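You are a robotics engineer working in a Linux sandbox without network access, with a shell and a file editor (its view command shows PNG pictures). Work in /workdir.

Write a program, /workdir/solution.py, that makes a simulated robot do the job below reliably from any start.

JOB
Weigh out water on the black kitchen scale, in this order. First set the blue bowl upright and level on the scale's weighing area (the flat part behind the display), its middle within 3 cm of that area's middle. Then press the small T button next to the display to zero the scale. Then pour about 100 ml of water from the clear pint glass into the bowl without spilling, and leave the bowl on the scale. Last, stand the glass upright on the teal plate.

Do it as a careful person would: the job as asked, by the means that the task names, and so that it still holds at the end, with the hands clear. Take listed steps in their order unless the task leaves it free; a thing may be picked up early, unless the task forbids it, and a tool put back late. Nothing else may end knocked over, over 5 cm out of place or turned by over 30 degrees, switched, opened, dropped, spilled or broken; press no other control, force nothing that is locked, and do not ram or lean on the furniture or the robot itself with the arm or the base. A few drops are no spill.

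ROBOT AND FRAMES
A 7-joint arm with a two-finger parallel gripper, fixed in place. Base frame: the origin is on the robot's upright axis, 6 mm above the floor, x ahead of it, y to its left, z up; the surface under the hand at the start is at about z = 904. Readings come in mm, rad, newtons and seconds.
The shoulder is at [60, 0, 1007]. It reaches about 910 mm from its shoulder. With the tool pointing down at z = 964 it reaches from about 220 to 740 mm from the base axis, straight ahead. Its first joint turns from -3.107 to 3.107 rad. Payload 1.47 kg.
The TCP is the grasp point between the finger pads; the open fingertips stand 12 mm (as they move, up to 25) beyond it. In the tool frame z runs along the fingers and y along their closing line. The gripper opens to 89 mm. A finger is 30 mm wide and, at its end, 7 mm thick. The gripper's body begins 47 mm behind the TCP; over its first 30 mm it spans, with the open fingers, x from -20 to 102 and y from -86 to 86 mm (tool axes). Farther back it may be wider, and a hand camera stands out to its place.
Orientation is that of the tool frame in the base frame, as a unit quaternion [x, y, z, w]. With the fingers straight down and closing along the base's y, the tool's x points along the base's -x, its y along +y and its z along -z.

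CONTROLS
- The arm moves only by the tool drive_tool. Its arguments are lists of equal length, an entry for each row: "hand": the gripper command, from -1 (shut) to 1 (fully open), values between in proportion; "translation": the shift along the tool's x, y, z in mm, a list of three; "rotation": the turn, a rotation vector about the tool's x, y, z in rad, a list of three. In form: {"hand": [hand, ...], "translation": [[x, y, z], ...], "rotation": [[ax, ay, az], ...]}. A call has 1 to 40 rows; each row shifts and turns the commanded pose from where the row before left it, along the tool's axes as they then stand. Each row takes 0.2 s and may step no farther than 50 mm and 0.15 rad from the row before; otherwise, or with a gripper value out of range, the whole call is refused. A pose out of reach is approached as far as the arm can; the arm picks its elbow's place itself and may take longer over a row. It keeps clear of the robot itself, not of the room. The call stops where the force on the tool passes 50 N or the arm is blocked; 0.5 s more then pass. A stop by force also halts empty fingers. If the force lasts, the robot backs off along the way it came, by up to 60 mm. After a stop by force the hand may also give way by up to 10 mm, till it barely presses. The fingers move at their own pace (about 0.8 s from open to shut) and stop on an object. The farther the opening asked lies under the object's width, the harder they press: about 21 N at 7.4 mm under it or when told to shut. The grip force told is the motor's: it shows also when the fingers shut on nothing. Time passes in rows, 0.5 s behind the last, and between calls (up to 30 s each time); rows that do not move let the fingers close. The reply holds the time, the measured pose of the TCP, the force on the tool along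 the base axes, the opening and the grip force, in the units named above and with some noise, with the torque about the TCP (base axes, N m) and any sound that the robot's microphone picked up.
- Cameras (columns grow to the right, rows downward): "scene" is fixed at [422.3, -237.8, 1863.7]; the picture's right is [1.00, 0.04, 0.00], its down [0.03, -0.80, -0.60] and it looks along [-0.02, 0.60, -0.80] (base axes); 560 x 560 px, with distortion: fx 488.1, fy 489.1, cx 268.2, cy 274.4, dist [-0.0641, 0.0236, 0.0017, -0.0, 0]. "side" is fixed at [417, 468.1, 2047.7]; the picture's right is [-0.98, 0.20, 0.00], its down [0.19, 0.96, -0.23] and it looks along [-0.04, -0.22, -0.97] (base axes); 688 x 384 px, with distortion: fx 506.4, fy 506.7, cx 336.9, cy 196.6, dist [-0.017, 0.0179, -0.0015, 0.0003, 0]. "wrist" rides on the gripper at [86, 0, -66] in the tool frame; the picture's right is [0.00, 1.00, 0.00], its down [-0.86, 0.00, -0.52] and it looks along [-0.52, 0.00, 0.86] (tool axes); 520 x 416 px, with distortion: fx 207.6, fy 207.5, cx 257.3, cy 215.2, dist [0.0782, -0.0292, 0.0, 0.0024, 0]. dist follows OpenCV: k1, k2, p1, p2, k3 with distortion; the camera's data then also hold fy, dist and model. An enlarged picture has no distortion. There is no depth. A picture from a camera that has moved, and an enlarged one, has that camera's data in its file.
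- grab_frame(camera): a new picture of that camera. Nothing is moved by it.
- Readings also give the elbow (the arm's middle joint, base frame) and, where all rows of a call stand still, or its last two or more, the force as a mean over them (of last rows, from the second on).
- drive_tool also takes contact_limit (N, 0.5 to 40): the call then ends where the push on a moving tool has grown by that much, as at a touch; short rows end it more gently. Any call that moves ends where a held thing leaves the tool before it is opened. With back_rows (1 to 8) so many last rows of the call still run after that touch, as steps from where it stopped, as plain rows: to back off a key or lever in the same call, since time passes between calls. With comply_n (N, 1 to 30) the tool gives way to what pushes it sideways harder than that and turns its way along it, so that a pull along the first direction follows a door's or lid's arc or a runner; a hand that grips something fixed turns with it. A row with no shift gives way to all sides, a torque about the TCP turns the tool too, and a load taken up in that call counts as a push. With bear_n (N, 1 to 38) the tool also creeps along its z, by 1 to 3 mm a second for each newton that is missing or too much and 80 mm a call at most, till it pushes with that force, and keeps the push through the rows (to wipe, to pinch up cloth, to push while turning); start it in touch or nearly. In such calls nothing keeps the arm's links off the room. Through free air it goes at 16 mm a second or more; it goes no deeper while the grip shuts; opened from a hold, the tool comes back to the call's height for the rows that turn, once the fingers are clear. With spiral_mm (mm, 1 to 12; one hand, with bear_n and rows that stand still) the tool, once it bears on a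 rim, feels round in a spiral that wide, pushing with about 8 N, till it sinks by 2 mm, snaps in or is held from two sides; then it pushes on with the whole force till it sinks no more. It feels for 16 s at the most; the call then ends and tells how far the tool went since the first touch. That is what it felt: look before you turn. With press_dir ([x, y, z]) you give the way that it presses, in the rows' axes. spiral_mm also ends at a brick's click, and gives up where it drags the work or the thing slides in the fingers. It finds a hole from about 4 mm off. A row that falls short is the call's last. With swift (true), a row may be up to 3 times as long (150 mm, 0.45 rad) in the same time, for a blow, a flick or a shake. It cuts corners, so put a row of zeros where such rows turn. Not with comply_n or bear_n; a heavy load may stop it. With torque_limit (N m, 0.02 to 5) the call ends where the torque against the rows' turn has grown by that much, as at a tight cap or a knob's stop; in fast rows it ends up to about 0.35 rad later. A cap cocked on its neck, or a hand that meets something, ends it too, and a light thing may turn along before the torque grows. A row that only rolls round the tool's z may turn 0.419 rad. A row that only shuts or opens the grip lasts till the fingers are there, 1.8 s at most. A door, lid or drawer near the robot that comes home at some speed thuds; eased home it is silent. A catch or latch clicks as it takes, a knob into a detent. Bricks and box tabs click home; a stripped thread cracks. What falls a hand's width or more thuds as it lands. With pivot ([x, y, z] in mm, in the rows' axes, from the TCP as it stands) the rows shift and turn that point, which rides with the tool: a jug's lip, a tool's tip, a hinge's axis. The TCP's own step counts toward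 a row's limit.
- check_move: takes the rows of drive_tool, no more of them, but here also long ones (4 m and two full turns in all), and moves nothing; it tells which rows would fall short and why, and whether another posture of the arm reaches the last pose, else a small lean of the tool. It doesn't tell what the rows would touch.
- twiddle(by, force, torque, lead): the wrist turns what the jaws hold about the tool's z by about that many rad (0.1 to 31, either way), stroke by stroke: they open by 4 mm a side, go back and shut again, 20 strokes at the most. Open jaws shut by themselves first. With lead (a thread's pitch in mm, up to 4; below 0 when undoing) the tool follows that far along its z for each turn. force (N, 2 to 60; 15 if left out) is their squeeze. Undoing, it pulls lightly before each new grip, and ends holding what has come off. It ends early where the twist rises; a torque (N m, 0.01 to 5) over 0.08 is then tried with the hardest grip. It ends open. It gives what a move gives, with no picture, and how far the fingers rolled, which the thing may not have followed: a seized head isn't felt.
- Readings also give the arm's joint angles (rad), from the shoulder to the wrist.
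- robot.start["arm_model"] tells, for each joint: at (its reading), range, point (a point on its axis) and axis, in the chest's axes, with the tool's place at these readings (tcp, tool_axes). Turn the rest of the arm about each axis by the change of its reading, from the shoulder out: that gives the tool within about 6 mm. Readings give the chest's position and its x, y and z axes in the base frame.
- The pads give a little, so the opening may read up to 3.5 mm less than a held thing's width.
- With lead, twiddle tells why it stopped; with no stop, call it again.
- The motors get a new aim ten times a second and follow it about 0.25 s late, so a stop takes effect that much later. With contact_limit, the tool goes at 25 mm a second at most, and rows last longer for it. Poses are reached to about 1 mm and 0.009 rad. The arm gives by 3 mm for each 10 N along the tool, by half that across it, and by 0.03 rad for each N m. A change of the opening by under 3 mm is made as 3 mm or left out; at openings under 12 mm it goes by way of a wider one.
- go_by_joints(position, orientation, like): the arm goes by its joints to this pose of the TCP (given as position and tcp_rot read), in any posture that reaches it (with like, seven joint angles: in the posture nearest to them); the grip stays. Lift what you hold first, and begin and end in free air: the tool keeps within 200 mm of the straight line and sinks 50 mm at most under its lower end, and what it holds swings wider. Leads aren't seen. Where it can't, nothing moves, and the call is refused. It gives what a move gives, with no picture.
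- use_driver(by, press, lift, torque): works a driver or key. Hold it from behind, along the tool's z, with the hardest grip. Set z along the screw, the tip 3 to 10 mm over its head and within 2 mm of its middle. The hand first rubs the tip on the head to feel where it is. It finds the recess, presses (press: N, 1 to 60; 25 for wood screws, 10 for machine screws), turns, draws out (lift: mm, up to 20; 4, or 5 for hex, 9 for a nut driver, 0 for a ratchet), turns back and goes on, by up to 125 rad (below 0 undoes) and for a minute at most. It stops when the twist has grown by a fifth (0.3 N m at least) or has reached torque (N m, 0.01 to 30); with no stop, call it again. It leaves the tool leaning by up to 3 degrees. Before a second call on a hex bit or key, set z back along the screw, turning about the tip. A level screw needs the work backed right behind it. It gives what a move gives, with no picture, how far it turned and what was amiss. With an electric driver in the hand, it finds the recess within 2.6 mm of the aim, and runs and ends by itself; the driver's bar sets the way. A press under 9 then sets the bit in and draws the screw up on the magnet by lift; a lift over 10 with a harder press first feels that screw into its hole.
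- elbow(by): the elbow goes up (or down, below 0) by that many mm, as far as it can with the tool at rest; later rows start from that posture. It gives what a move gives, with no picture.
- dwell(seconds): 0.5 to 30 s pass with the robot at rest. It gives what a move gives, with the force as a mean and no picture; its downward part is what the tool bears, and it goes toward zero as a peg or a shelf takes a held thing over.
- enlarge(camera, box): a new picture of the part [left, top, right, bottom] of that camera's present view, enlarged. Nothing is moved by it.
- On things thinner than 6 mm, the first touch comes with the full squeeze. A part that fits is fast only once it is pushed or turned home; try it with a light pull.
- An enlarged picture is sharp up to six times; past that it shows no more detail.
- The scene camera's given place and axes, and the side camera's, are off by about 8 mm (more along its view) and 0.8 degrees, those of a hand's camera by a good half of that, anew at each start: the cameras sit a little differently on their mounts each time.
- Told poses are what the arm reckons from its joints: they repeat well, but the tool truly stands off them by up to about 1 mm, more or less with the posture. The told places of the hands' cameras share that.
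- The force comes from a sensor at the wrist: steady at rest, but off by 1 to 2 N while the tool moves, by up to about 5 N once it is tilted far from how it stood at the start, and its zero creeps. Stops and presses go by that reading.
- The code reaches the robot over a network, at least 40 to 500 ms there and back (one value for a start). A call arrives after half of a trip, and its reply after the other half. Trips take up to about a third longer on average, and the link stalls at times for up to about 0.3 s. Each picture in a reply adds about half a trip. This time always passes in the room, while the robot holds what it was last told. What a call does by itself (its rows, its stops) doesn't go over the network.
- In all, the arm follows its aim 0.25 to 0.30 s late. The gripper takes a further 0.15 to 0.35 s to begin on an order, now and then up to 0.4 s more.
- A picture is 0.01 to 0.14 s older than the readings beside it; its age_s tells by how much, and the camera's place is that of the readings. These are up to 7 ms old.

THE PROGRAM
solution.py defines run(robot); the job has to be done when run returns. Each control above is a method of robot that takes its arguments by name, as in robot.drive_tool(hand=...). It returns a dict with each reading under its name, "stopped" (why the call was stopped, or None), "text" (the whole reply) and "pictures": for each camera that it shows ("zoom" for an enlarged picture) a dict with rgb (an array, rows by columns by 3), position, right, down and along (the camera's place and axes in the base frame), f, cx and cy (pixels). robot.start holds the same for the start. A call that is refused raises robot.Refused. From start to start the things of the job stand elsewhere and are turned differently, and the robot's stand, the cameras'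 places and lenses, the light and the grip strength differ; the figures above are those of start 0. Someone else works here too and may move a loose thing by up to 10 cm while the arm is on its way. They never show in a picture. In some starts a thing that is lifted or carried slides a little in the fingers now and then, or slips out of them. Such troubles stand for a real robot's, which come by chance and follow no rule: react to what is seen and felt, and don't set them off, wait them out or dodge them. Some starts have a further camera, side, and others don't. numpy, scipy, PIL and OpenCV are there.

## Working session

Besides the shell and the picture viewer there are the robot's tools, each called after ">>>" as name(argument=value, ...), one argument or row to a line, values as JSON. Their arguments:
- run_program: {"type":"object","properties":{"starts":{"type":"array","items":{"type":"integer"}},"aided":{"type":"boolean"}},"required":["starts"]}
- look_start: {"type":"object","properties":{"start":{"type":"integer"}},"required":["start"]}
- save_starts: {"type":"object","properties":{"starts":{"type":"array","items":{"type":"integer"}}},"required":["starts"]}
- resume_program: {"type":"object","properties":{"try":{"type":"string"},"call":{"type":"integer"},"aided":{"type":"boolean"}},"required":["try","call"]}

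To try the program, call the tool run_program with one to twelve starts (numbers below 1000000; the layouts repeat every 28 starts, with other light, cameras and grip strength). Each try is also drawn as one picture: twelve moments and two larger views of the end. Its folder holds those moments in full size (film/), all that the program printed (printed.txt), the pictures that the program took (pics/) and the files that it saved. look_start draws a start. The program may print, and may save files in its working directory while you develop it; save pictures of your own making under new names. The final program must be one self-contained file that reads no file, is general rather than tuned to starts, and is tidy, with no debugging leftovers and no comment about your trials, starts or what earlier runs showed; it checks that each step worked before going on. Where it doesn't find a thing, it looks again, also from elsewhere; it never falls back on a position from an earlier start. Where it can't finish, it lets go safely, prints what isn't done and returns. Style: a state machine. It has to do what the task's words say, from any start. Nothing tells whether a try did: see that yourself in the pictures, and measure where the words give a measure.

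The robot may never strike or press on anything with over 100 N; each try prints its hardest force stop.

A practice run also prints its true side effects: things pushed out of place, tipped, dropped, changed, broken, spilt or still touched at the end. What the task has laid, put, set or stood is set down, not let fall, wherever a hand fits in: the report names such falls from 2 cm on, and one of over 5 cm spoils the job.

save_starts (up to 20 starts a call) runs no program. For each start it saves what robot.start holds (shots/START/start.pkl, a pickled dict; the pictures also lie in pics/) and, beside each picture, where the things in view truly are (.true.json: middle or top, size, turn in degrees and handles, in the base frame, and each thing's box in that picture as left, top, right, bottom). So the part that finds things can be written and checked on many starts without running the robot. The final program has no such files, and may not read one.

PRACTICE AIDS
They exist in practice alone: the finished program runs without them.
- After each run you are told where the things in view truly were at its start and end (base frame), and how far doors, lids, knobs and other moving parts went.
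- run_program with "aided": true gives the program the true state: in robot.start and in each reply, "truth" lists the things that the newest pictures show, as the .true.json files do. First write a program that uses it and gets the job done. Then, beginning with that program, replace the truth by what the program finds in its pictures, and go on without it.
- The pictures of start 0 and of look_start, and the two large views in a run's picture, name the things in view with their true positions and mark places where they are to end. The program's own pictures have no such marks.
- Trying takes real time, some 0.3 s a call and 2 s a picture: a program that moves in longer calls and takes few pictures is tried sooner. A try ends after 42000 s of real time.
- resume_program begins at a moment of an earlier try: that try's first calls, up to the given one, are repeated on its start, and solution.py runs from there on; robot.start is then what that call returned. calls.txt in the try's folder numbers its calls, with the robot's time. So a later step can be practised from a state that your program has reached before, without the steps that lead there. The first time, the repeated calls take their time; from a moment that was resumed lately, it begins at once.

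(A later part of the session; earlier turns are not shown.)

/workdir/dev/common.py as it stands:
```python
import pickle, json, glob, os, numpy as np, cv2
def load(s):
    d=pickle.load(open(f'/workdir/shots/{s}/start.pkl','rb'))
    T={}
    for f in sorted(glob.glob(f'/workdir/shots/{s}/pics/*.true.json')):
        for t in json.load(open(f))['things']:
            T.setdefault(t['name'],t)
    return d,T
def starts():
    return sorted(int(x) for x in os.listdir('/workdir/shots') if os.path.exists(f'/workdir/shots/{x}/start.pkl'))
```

View /tmp/m0.png

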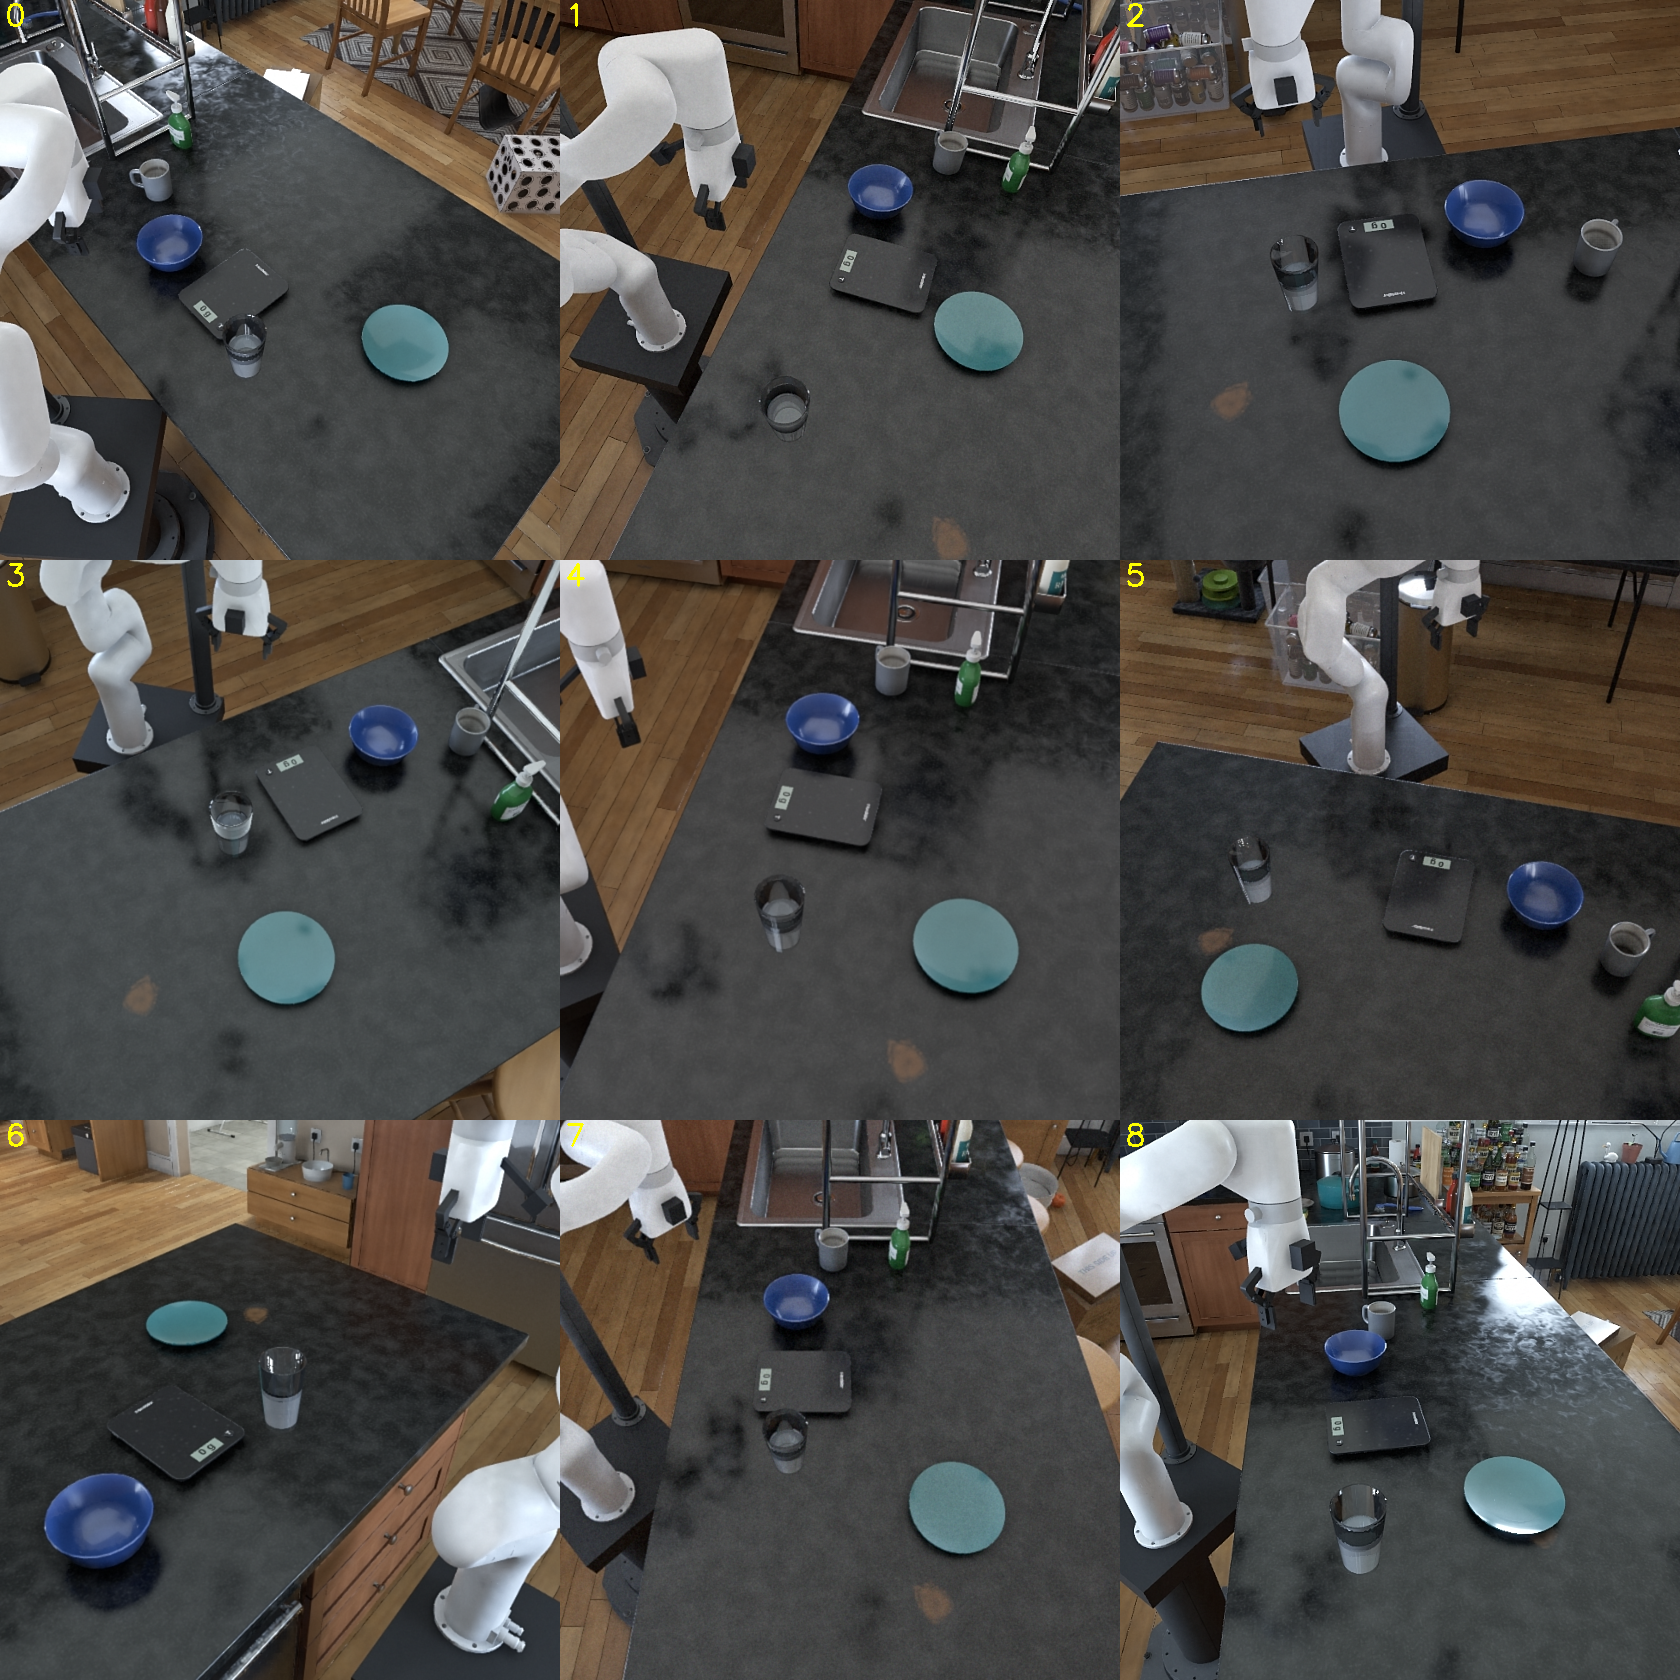

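View /tmp/m1.png

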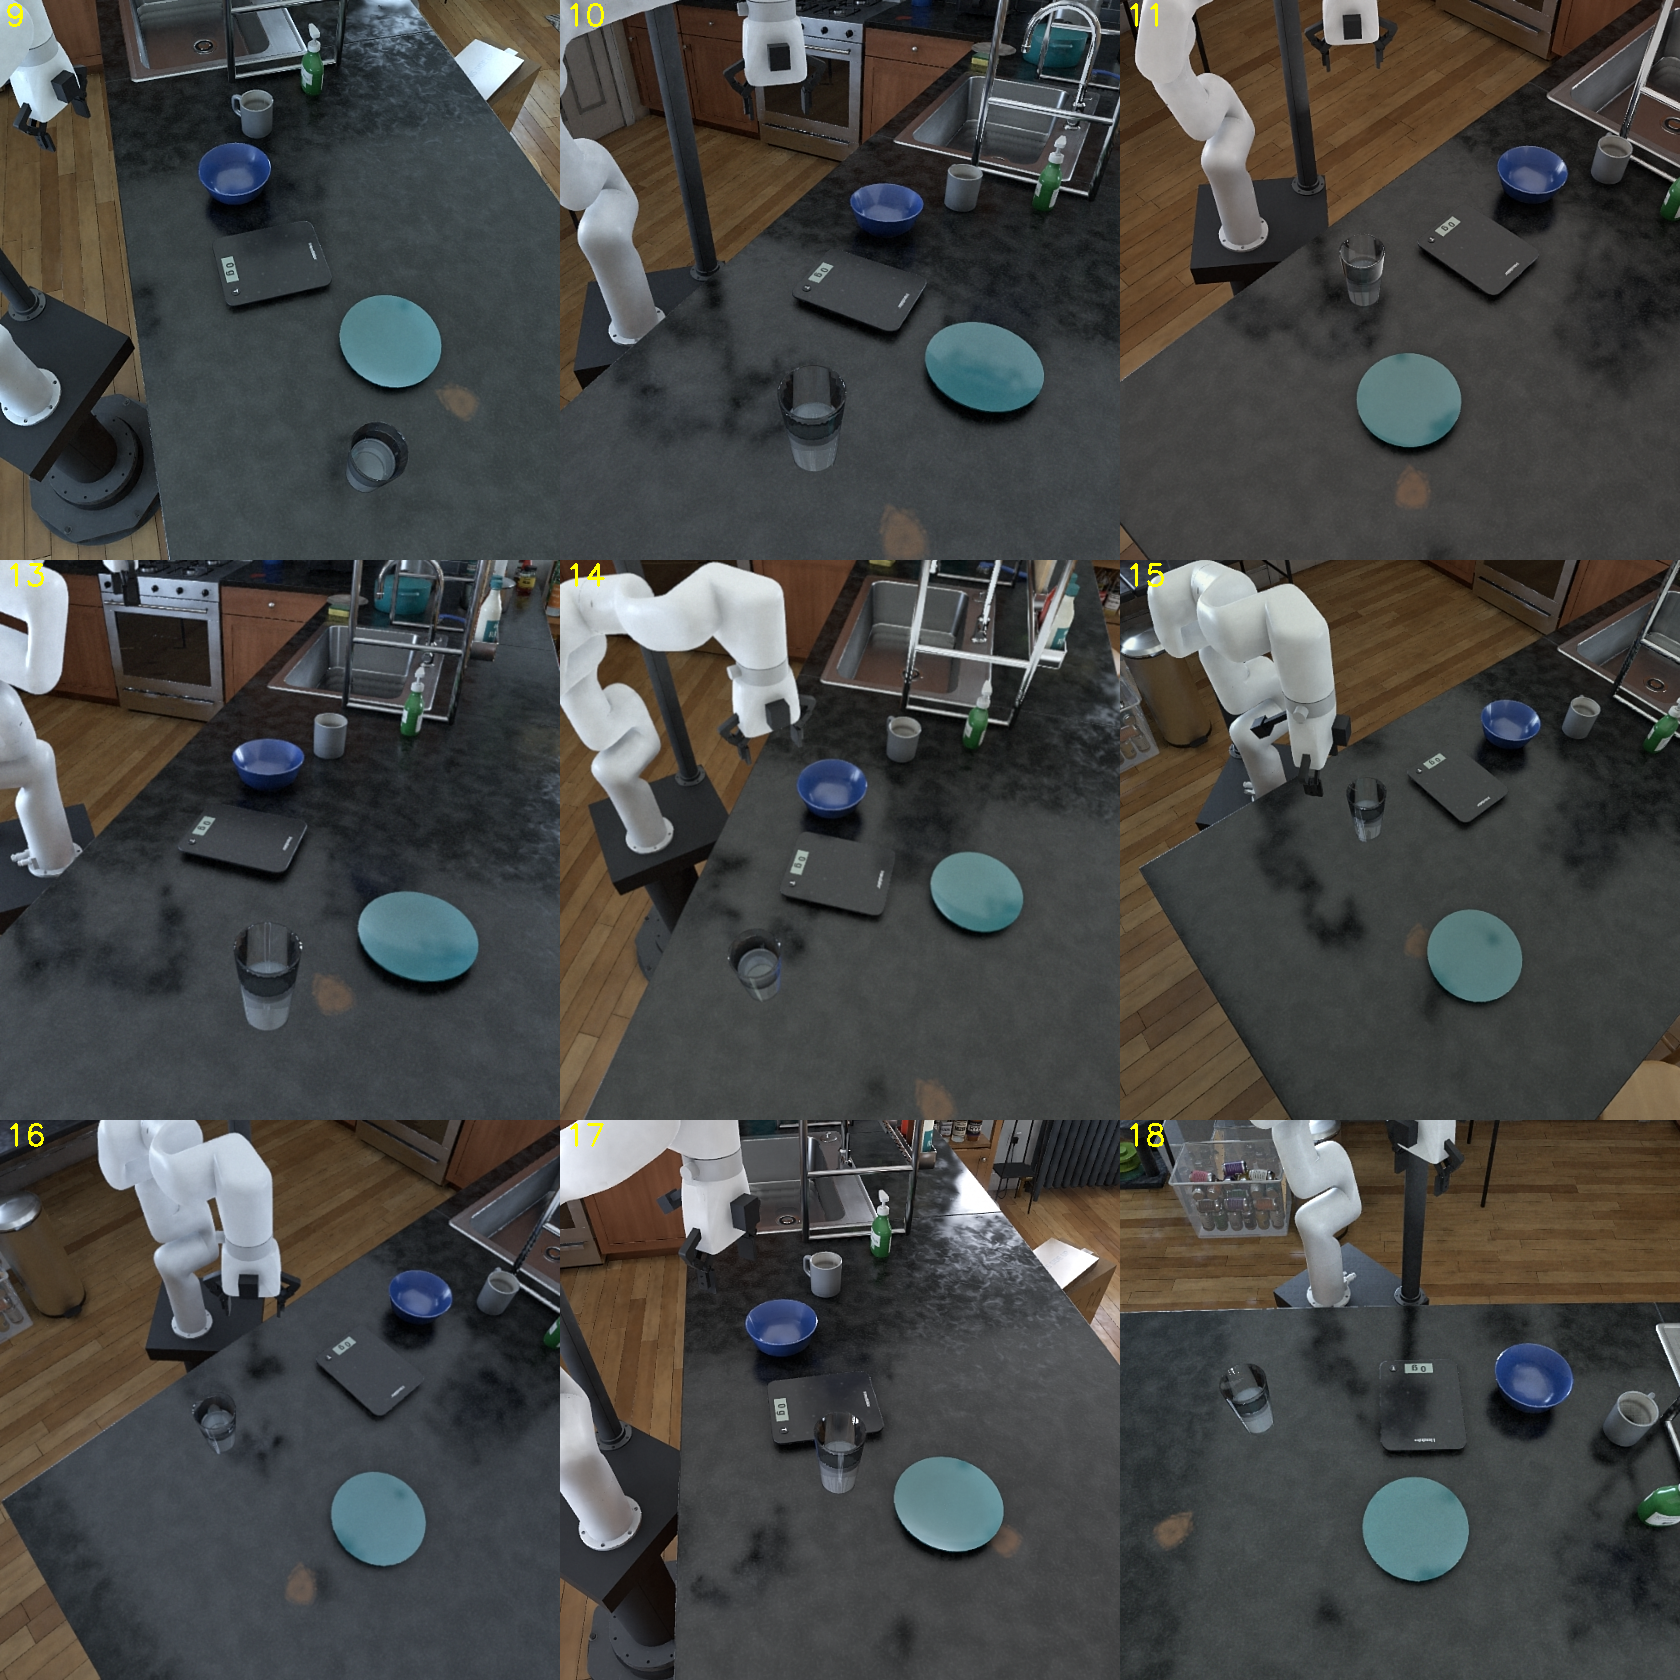

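View /tmp/m2.png

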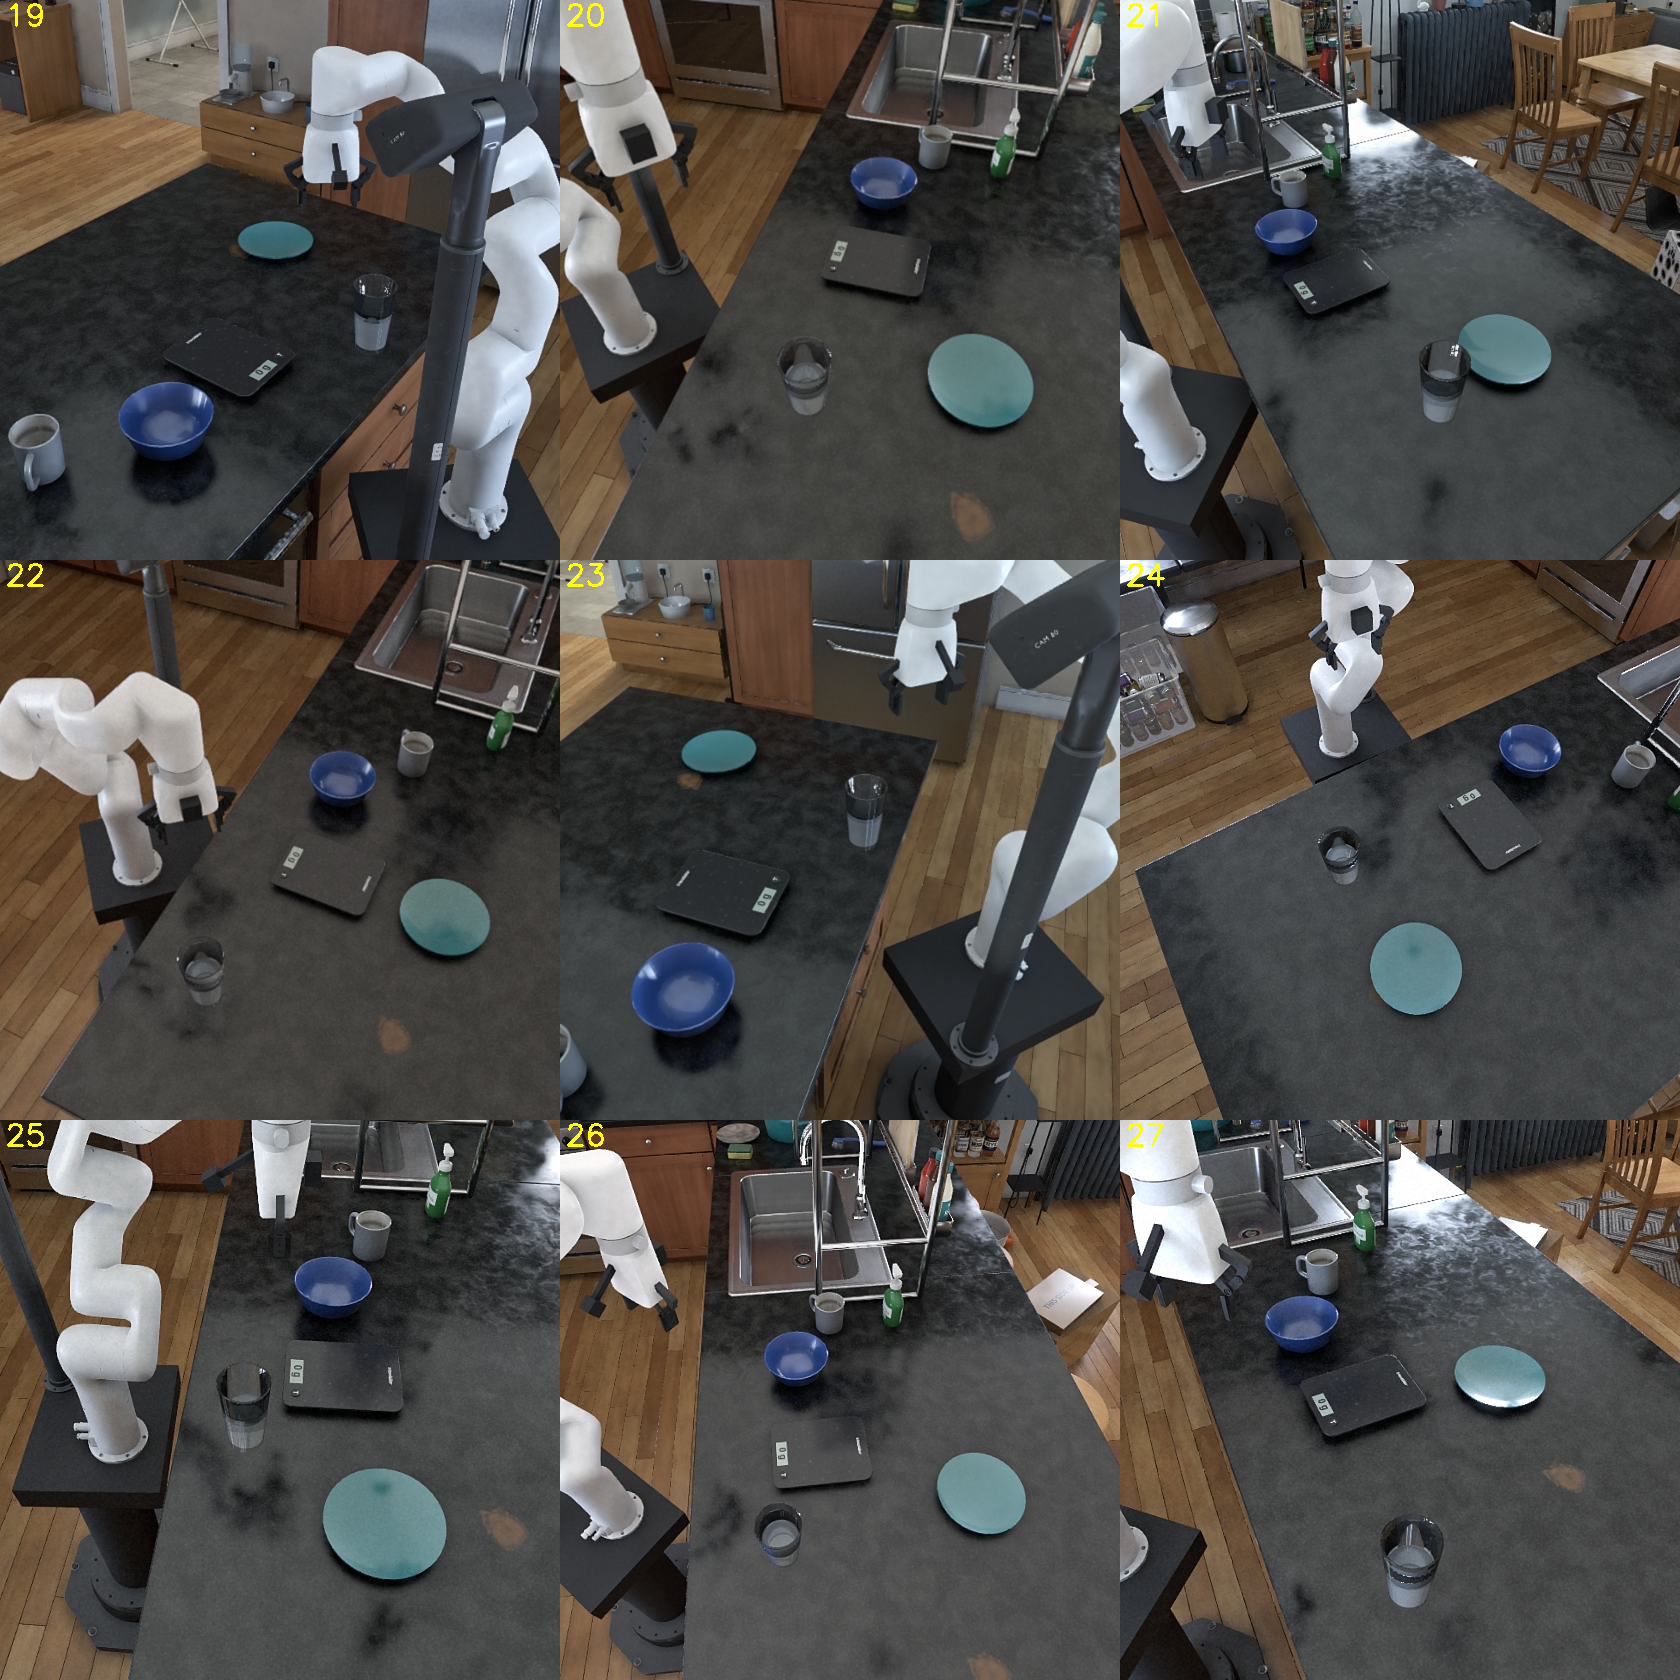

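```bash
cd /workdir/dev; python3 -c "
from common import *
np.set_printoptions(precision=0,suppress=True)
for s in starts():
    d,T=load(s)
    sh=np.array(d['arm_model']['point'][0][:2])
    def pol(p):
        v=np.array(p[:2])-sh; return '(%4.0f,%4.0f)'%(np.hypot(*v),np.degrees(np.arctan2(v[1],v[0])))
    pan=np.array(T['kitchen scale pan']['top']); y=np.radians(T['kitchen scale pan']['yaw'])
    R=np.array([[np.cos(y),np.sin(y)],[-np.sin(y),np.cos(y)]])
    loc=lambda p:'(%4.0f,%4.0f)'%tuple(R@(np.array(p[:2])-pan[:2]))
    b,g,p=[T[n]['centre'] for n in ('prep bowl','pint glass','side plate')]
    print('%2d'%s,'z',T['prep bowl']['foot_top_z'][0],'bowl',pol(b),'pan',pol(pan),'glass',pol(g),'plate',pol(p),'| sh',loc(sh),'b',loc(b),'g',loc(g),'p',loc(p),'T',loc(T['kitchen scale tare button']['centre']),'cam',loc(d['pictures']['scene']['position']),'%.0f'%d['pictures']['scene']['position'][2], 'side' in d['pictures'] and loc(d['pictures']['side']['position']))
"
```

```text
 0 z 904.0 bowl ( 540,  79) pan ( 514,  57) glass ( 386,  37) plate ( 719,  25) | sh ( 110,-502) b (-193, -56) g ( 162,-120) p ( 357, 173) T (  55,-103) cam ( 535,-414) 1864 (  32,  81)
 1 z 919.0 bowl ( 616,  40) pan ( 575,  20) glass ( 464, -26) plate ( 755,   7) | sh ( 229,-527) b (-202, -87) g ( 401, -96) p (  80, 213) T (  55,-104) cam ( 662,  61) 1866 (-186, 116)
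 2 z 910.0 bowl ( 464,  19) pan ( 493,  -8) glass ( 572, -25) plate ( 802, -10) | sh ( -22,-493) b (-210, -69) g ( 175,  44) p (  41, 307) T (  55,-104) cam ( 142, 842) 2031 (-134,   4)
 3 z 908.0 bowl ( 663,  88) pan ( 569,  69) glass ( 525,  47) plate ( 803,  43) | sh ( 266,-503) b (-216, -48) g ( 211,  19) p ( 239, 300) T (  55,-105) cam ( 498, 659) 2158 (-364,  61)
 4 z 907.0 bowl ( 701,  13) pan ( 614,  -4) glass ( 479, -33) plate ( 812, -32) | sh ( 356,-500) b (-195, -66) g ( 310, -23) p ( 258, 306) T (  56,-104) cam ( 918, 199) 2082 (-244,  65)
 5 z 916.0 bowl ( 744,  -1) pan ( 640, -19) glass ( 641, -53) plate ( 859, -47) | sh ( 278,-576) b (-238, -40) g ( 369,  58) p ( 306, 282) T (  56,-103) cam ( -92, 855) 2194 (-287,  42)
 6 z 909.0 bowl ( 603,  37) pan ( 610,  11) glass ( 451,  -4) plate ( 844, -10) | sh ( 141,-593) b (-235,-122) g ( 158,-143) p ( 264, 241) T (  55,-104) cam (-489,-670) 1658 (  65,  85)
 7 z 907.0 bowl ( 614,  87) pan ( 527,  67) glass ( 441,  45) plate ( 783,  37) | sh ( 217,-480) b (-210, -39) g ( 200, -39) p ( 299, 299) T (  55,-103) cam ( 665,  32) 1878 ( -10, 337)
 8 z 911.0 bowl ( 569,  74) pan ( 518,  48) glass ( 501,   9) plate ( 749,  28) | sh (  66,-514) b (-247, -39) g ( 332, -88) p ( 240, 215) T (  55,-105) cam ( 796,-121) 1624 ( -82,-114)
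 9 z 910.0 bowl ( 614,  72) pan ( 578,  51) glass ( 694,  11) plate ( 738,  31) | sh (  87,-572) b (-224, -42) g ( 442,  25) p ( 229, 152) T (  54,-104) cam ( 590,-178) 1813 ( -72,-103)
10 z 904.0 bowl ( 582,  91) pan ( 518,  67) glass ( 595,  30) plate ( 740,  54) | sh ( 173,-488) b (-228, -66) g ( 347,  81) p (  79, 246) T (  55,-105) cam ( 703, 302) 1568 ( 110, 268)
11 z 907.0 bowl ( 699,  83) pan ( 617,  63) glass ( 459,  38) plate ( 699,  30) | sh ( 244,-566) b (-230, -53) g ( 258,-108) p ( 371, 121) T (  56,-104) cam ( 822, 506) 2031 ( 391,-171)
13 z 902.0 bowl ( 513, -15) pan ( 493, -41) glass ( 730, -71) plate ( 840, -52) | sh (  27,-492) b (-224, -46) g ( 361, 157) p ( 148, 339) T (  55,-104) cam ( 787, 304) 1584 ( -82, -80)
14 z 907.0 bowl ( 492,  58) pan ( 573,  37) glass ( 598,   9) plate ( 838,  42) | sh (-100,-565) b (-192, -81) g ( 270, -95) p ( -26, 270) T (  56,-104) cam ( 565,  90) 1798 (-265,  77)
15 z 901.0 bowl ( 673,  19) pan ( 535,   1) glass ( 369, -27) plate ( 740, -35) | sh ( 341,-412) b (-227, -53) g ( 267, -50) p ( 294, 327) T (  54,-104) cam ( 638, 446) 1806 (  95,-262)
16 z 919.0 bowl ( 640,  84) pan ( 590,  61) glass ( 504,  19) plate ( 809,  39) | sh ( 175,-563) b (-234, -71) g ( 385,-105) p ( 252, 242) T (  56,-104) cam ( 569, 294) 1853 (-304,  34)
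17 z 900.0 bowl ( 508,  77) pan ( 489,  50) glass ( 468,  29) plate ( 661,  25) | sh (  95,-480) b (-214, -77) g ( 178, -20) p ( 259, 161) T (  54,-104) cam ( 711,-135) 1729 (-170,-107)
18 z 904.0 bowl ( 645,  91) pan ( 552,  71) glass ( 528,  35) plate ( 775,  61) | sh ( 230,-502) b (-229, -48) g ( 335,  15) p (  25, 245) T (  56,-104) cam (  83, 541) 1812 ( 252,-220)
19 z 912.0 bowl ( 557,  85) pan ( 531,  59) glass ( 319,  27) plate ( 779,  22) | sh (  97,-522) b (-238, -77) g ( 209,-223) p ( 435, 180) T (  55,-103) cam (-871,-759) 1819 (-139,-154)
20 z 914.0 bowl ( 681,  82) pan ( 610,  63) glass ( 521,  27) plate ( 795,  41) | sh ( 221,-569) b (-220, -50) g ( 360, -67) p ( 241, 226) T (  55,-103) cam ( 726,  80) 1737 ( 188,-194)
21 z 912.0 bowl ( 540,  82) pan ( 499,  59) glass ( 545,  11) plate ( 703,  23) | sh ( 128,-482) b (-202, -55) g ( 428, -27) p ( 384, 173) T (  55,-104) cam ( 822,-390) 1675 ( 148,  34)
22 z 904.0 bowl ( 530,  84) pan ( 513,  55) glass ( 484,   9) plate ( 762,  52) | sh (  73,-508) b (-245, -83) g ( 371,-126) p (   5, 251) T (  55,-103) cam ( 828, 234) 2096 ( 148,  66)
23 z 908.0 bowl ( 633,  87) pan ( 579,  64) glass ( 327,  36) plate ( 807,  28) | sh ( 179,-550) b (-240, -76) g ( 238,-229) p ( 427, 217) T (  55,-104) cam (-627,-460) 1736 ( 138,-298)
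24 z 900.0 bowl ( 571,  39) pan ( 598,  16) glass ( 549, -22) plate ( 795, -12) | sh ( 136,-583) b (-203,-123) g ( 369, -86) p ( 347, 183) T (  55,-105) cam ( 521, 367) 1881 (  42,-128)
25 z 920.0 bowl ( 501,  27) pan ( 474,   2) glass ( 306, -24) plate ( 578, -30) | sh (  38,-473) b (-211, -38) g ( 148,-188) p ( 303,  41) T (  55,-104) cam ( 743,-113) 1748 ( -67,  18)
26 z 918.0 bowl ( 551, -19) pan ( 533, -46) glass ( 463, -73) plate ( 859, -56) | sh (  19,-533) b (-248, -51) g ( 218,-115) p ( 142, 318) T (  54,-104) cam ( 552, -74) 1885 (-117, -43)
27 z 916.0 bowl ( 561, -20) pan ( 566, -44) glass ( 585, -88) plate ( 830, -50) | sh (  29,-566) b (-223, -65) g ( 413,-124) p (  76, 263) T (  55,-104) cam ( 752,-334) 1719 (  31, 151)
28 z 912.0 bowl ( 743,  93) pan ( 659,  78) glass ( 476,  70) plate ( 725,  45) | sh ( 360,-552) b (-193, -56) g ( 161,-120) p ( 357, 173) T (  54,-104) cam (-134,-663) 1783 ( 167,-215)
29 z 905.0 bowl ( 658,  87) pan ( 606,  68) glass ( 463,  25) plate ( 779,  55) | sh ( 272,-542) b (-203, -87) g ( 400, -96) p (  81, 213) T (  55,-104) cam ( 574, 451) 1769 (  54, 188)
30 z 913.0 bowl ( 807, -30) pan ( 662, -43) glass ( 569, -57) plate ( 860, -61) | sh ( 523,-405) b (-210, -69) g ( 175,  45) p (  41, 308) T (  56,-103) cam ( 486, 488) 1703 ( -72, 231)
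31 z 909.0 bowl ( 663,  88) pan ( 569,  69) glass ( 525,  47) plate ( 803,  43) | sh ( 266,-503) b (-216, -48) g ( 211,  19) p ( 238, 299) T (  55,-105) cam ( 258, 618) 1836 ( -63, -58)
32 z 909.0 bowl ( 639, -42) pan ( 589, -61) glass ( 522, -92) plate ( 846, -86) | sh ( 234,-540) b (-195, -67) g ( 309, -23) p ( 257, 306) T (  54,-104) cam ( 827, -57) 1675 (-136, -45)
33 z 918.0 bowl ( 744,  -1) pan ( 640, -19) glass ( 641, -53) plate ( 859, -47) | sh ( 278,-576) b (-238, -40) g ( 369,  58) p ( 306, 282) T (  56,-103) cam ( 626, 312) 1909 ( 109, -87)
34 z 910.0 bowl ( 603,  37) pan ( 610,  11) glass ( 451,  -4) plate ( 844, -10) | sh ( 141,-593) b (-235,-122) g ( 158,-143) p ( 264, 241) T (  55,-104) cam ( 335, 531) 1872 (  30,  42)
35 z 915.0 bowl ( 683, -42) pan ( 571, -58) glass ( 451, -77) plate ( 775, -91) | sh ( 316,-475) b (-210, -39) g ( 199, -39) p ( 299, 300) T (  56,-103) cam ( 597, 453) 1816 (-250,  88)
36 z 910.0 bowl ( 569,  74) pan ( 518,  48) glass ( 501,   9) plate ( 749,  28) | sh (  66,-514) b (-247, -39) g ( 332, -88) p ( 240, 215) T (  55,-105) cam ( 755, 218) 1640 (-205, -52)
37 z 902.0 bowl ( 614,  72) pan ( 578,  51) glass ( 694,  11) plate ( 738,  31) | sh (  87,-572) b (-224, -42) g ( 442,  25) p ( 229, 152) T (  54,-104) cam ( 726, -15) 1702 ( 102,  77)
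38 z 919.0 bowl ( 749, -41) pan ( 659, -59) glass ( 659, -90) plate ( 857, -72) | sh ( 319,-576) b (-228, -66) g ( 346,  82) p (  79, 246) T (  54,-104) cam ( 566, 370) 1778 (-154, 310)
39 z 916.0 bowl ( 699,  83) pan ( 616,  63) glass ( 459,  38) plate ( 699,  30) | sh ( 243,-566) b (-230, -52) g ( 257,-107) p ( 370, 122) T (  55,-104) cam ( 117, 790) 1576 ( 120,-401)
```

```bash
cd /workdir; cat > dev/xbase.py <<'E'
import numpy as np, cv2, pickle, time, os
from scipy.spatial.transform import Rotation as Rot
Z=np.array([0,0,1.])
def unit(v):
    v=np.asarray(v,float); return v/np.linalg.norm(v)
def frame(z,x):
    z=unit(z); x=np.asarray(x,float); x=unit(x-z*(x@z)); return np.column_stack([x,np.cross(z,x),z])
def rot(axis,a): return Rot.from_rotvec(unit(axis)*a).as_matrix()
def hd(a): return np.array([np.cos(a),np.sin(a),0.])
class Arm:
    def __init__(s,robot):
        s.r=robot; s.hand=1.0; s.n=0; s.take(robot.start); s.sync()
    def take(s,d):
        s.d=d; s.p=np.array(d['position'],float); s.R=Rot.from_quat(d['tcp_rot']).as_matrix(); return d
    def sync(s): s.cp,s.cR=s.p.copy(),s.R.copy()
    def rows(s,p,R,v,w):
        rv=Rot.from_matrix(s.cR.T@R).as_rotvec()
        n=int(max(1,np.ceil(np.linalg.norm(p-s.cp)/v),np.ceil(np.linalg.norm(rv)/w)))
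        T=[];Q=[];Rk=s.cR
        for k in range(n):
            T.append((Rk.T@(p-s.cp)/n).tolist());Q.append((rv/n).tolist());Rk=Rk@Rot.from_rotvec(rv/n).as_matrix()
        return T,Q
    def move(s,p=None,R=None,v=40,w=0.12,hand=None,verbose=True,**kw):
        p=s.cp if p is None else np.asarray(p,float); R=s.cR if R is None else R
        if hand is not None: s.hand=hand
        T,Q=s.rows(p,R,v,w)
        for i in range(0,len(T),40):
            d=s.take(s.r.drive_tool(hand=[s.hand]*len(T[i:i+40]),translation=T[i:i+40],rotation=Q[i:i+40],**kw))
            if d['stopped']: break
        if verbose: s.say('move err %.1f %.3f'%(np.linalg.norm(s.p-p),Rot.from_matrix(s.R.T@R).magnitude()))
        if d['stopped']: s.sync()
        else: s.cp,s.cR=p.copy(),R.copy()
        return d
    def grip(s,h,n=5):
        s.hand=h; d=s.take(s.r.drive_tool(hand=[h]*n,translation=[[0,0,0]]*n,rotation=[[0,0,0]]*n)); s.say('grip'); return d
    def say(s,t=''):
        d=s.d; print(t,'t',d['time_s'],'p',d['position'],'F',d['wrist_force'],'T',d['torque'],'w',d['gripper_width'],d['grasp_force'],'q',d['joint angles'],d['stopped'],d.get('sound',''))
    def joints(s,p,R,like=None):
        kw={} if like is None else {'like':[float(x) for x in like]}
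        d=s.take(s.r.go_by_joints(position=[float(x) for x in p],orientation=Rot.from_matrix(R).as_quat().tolist(),**kw)); s.sync(); s.say('joints'); return d
    def shot(s,cam,name,box=None):
        d=s.r.grab_frame(camera=cam) if box is None else s.r.enlarge(camera=cam,box=[int(b) for b in box])
        pickle.dump(d,open(f'x_{name}.pkl','wb')); return d
def things(d):
    t=d['truth']; t=t['things'] if isinstance(t,dict) else t
    return {x['name']:x for x in t}
def proj(c,P):
    v=np.asarray(P,float)-c['position']; z=v@c['along']; x=v@c['right']/z; y=v@c['down']/z
    k=c.get('dist',[0]*5); r=x*x+y*y; g=1+k[0]*r+k[1]*r*r
    return np.stack([c['f']*(x*g+2*k[2]*x*y+k[3]*(r+2*x*x))+c['cx'],c.get('fy',c['f'])*(y*g+k[2]*(r+2*y*y)+2*k[3]*x*y)+c['cy']],-1)
def look_pose(target,dist,az,el):
    """camera looks at target along heading az, el below horizontal; camera on the near side"""
    a=hd(az)*np.cos(el)-Z*np.sin(el); e=el+0.5427
    z=hd(az)*np.cos(e)-Z*np.sin(e); x=-hd(az)*np.sin(e)-Z*np.cos(e)
    R=frame(z,x); return np.asarray(target)-a*dist-R@[86,0,-66],R
E
cat > dev/x1.py <<'E'
def run(robot):
    A=Arm(robot); print(robot.start['truth']); T=things(robot.start); print(os.getcwd())
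    pan=np.array(T['kitchen scale pan']['top']); yaw=np.radians(T['kitchen scale pan']['yaw'])
    ex,ey=hd(yaw),hd(yaw+np.pi/2)
    disp=pan-104*ey-10*ex
    sc=robot.start['pictures']['scene']
    for n,P,r in (('disp',disp,30),('glass',T['pint glass']['centre'],50),('bowl',T['prep bowl']['centre'],50)):
        u=proj(sc,P); t=time.time(); d=A.shot('scene','sz_'+n,[u[0]-r,u[1]-r,u[0]+r,u[1]+r]); print(time.time()-t,d['text'],{k:{a:(b if a!='rgb' else b.shape) for a,b in v.items()} for k,v in d['pictures'].items()})
    R=frame(-Z,-ey)
    d=A.move(disp+Z*230,R); print(d['text'],d.keys(),d['pictures'].keys())
    d=A.shot('wrist','scale1'); print(d['text'])
    A.move(disp+Z*120,R)
    d=A.shot('wrist','scale2'); u=proj(d['pictures']['wrist'],disp+10*ex)
    d=A.shot('wrist','scale2z',[u[0]-100,u[1]-50,u[0]+100,u[1]+50]);print({k:{a:(b if a!='rgb' else b.shape) for a,b in v.items()} for k,v in d['pictures'].items()})
    A.move(disp+Z*250,R)
    b=np.array(T['prep bowl']['centre']); A.move(b+Z*200,R); A.shot('wrist','bowl1')
    g=np.array(T['pint glass']['centre']); A.move(g+Z*220,R); A.shot('wrist','glass1')
    A.move(g+Z*160+86*ey,R); A.shot('wrist','glass2')
    A.move(g+Z*160-80*ey,R); A.shot('wrist','glass3')
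    print(robot.dwell(seconds=2)['text'])
    print(robot.check_move(hand=[1],translation=[[-900,0,0]],rotation=[[0,0,0]]))
E
cat dev/xbase.py dev/x1.py > solution.py
```

```text
(no output)
```

>>> run_program(
  starts=[0],
  aided=true,
)

```text
start 0: the program ran to its end; ended at 17 s after 19 calls; force stops 0; side effects: none; picture: runs/003_start0/film.png
truly, at the start (base frame, mm): prep bowl middle [161.0, 530.0, 940.0], turned -59.0 degrees; kitchen scale pan top [337.0, 433.0, 922.0], turned -45.0 degrees; kitchen scale tare button middle [303.0, 321.0, 923.0], slid to -0.0 (shut 0.0, open 2.0); pint glass middle [367.0, 234.0, 978.0], turned 154.0 degrees; side plate middle [712.0, 303.0, 914.0], turned -120.0 degrees; kitchen scale middle [325.0, 420.0, 913.0], turned -45.0 degrees
truly, at the end (base frame, mm): prep bowl middle [161.0, 530.0, 940.0], turned -59.0 degrees; kitchen scale pan top [337.0, 433.0, 922.0], turned -45.0 degrees; kitchen scale tare button middle [303.0, 321.0, 923.0], slid to -0.0 (shut 0.0, open 2.0); pint glass middle [367.0, 234.0, 978.0], turned 154.0 degrees; side plate middle [712.0, 303.0, 914.0], turned -120.0 degrees; kitchen scale middle [325.0, 420.0, 913.0], turned -45.0 degrees
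truly, parts that move: kitchen scale tare button slides from 0 (shut) to 2 (open) mm: -0 at the start, -0 to -0 on the way, -0 at the end
_s': 0.122, 'rgb': (417, 520, 3)}}
move err 0.4 0.002 t 6.3 p [256.1, 366.5, 1171.8] F [-0.5, 0.0, -0.3] T [0.01, -0.07, 0.0] w 88.7 0.1 q [1.374, -0.159, -0.258, 1.616, -0.04, 1.679, -2.812] None 
move err 0.9 0.002 t 7.9 p [160.3, 530.5, 1140.3] F [-0.4, 0.0, 0.0] T [0.01, -0.06, 0.0] w 88.7 0.0 q [1.543, 0.286, -0.209, 1.185, 0.058, 1.679, -2.578] None 
move err 0.5 0.004 t 10.8 p [366.6, 233.9, 1197.8] F [-0.2, -0.2, -0.3] T [0.04, -0.02, 0.0] w 88.7 0.1 q [1.635, -0.332, -0.744, 1.595, -0.223, 1.789, -3.06] None 
move err 0.4 0.001 t 12.4 p [428.0, 294.5, 1138.1] F [-0.2, -0.1, -0.3] T [0.02, -0.06, 0.0] w 88.7 0.0 q [2.381, -0.246, -1.504, 1.534, -0.244, 1.623, -3.06] None 
move err 1.2 0.004 t 14.3 p [309.4, 177.2, 1138.6] F [-0.4, 0.0, -0.2] T [0.0, -0.05, 0.0] w 88.7 0.1 q [1.745, -0.801, -0.634, 2.018, -0.454, 1.789, -2.761] None 
time_s: 17.1
position: [310.0, 177.2, 1137.9]
tcp_rot: [-0.383, 0.924, 0.001, 0.001]
wrist_force: [-0.3, -0.2, -0.1]
mean force: [-0.28, -0.02, -0.1]
torque: [0.03, -0.04, 0.0]
gripper_width: 88.7
grasp_force: 0.1
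joint angles: [1.747, -0.799, -0.639, 2.016, -0.452, 1.791, -2.763]
elbow: [122.9, -172.1, 1240.9]
chest position: [0.1, -0.1, 1007.0]
chest axes: [[1.0, 0.0, 0.0], [0.0, 1.0, 0.0], [0.0, 0.0, 1.0]]
{'stopped': None, 'text': 'would fall short: row 1 (row 1: joint 1 at its end (1 is at the shoulder); short by 652.0 mm and 0.0 rad; no clear posture reaches the last pose from here)', 'would fall short': 'row 1 (row 1: joint 1 at its end (1 is at the shoulder); short by 652.0 mm and 0.0 rad; no clear posture reaches the last pose from here)', 'truth': [{'name': 'prep bowl', 'centre': [161.0, 530.0, 940.0], 'size': [160.0, 152.0, 71.0], 'yaw': -59.0, 'tilt': 0, 'foot_top_z': [904.0, 975.0]}, {'name': 'kitchen scale pan', 'top': [337.0, 433.0, 922.0], 'size': [146.0, 140.0], 'yaw': -45.0}, {'name': 'kitchen scale tare button', 'centre': [303.0, 321.0, 923.0], 'handles': [[303.0, 321.0, 925.0]], 'moves': 'slides', 'axis': [0.0, 0.0, -1.0], 'now': -0.0, 'shut_open': [0.0, 2.0]}, {'name': 'pint glass', 'centre': [367.0, 234.0, 978.0], 'size': [86.0, 82.0, 148.0], 'yaw': 154.0, 'tilt': 0, 'foot_top_z': [904.0, 1052.0]}, {'name': 'side plate', 'centre': [712.0, 303.0, 914.0], 'size': [190.0, 181.0, 20.0], 'yaw': -120.0, 'tilt': 0, 'foot_top_z': [904.0, 924.0]}, {'name': 'kitchen scale', 'centre': [325.0, 420.0, 913.0], 'size': [170.0, 220.0, 18.0], 'yaw': -45.0, 'tilt': 0, 'foot_top_z': [904.0, 922.0]}], 'pictures': {}}
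```

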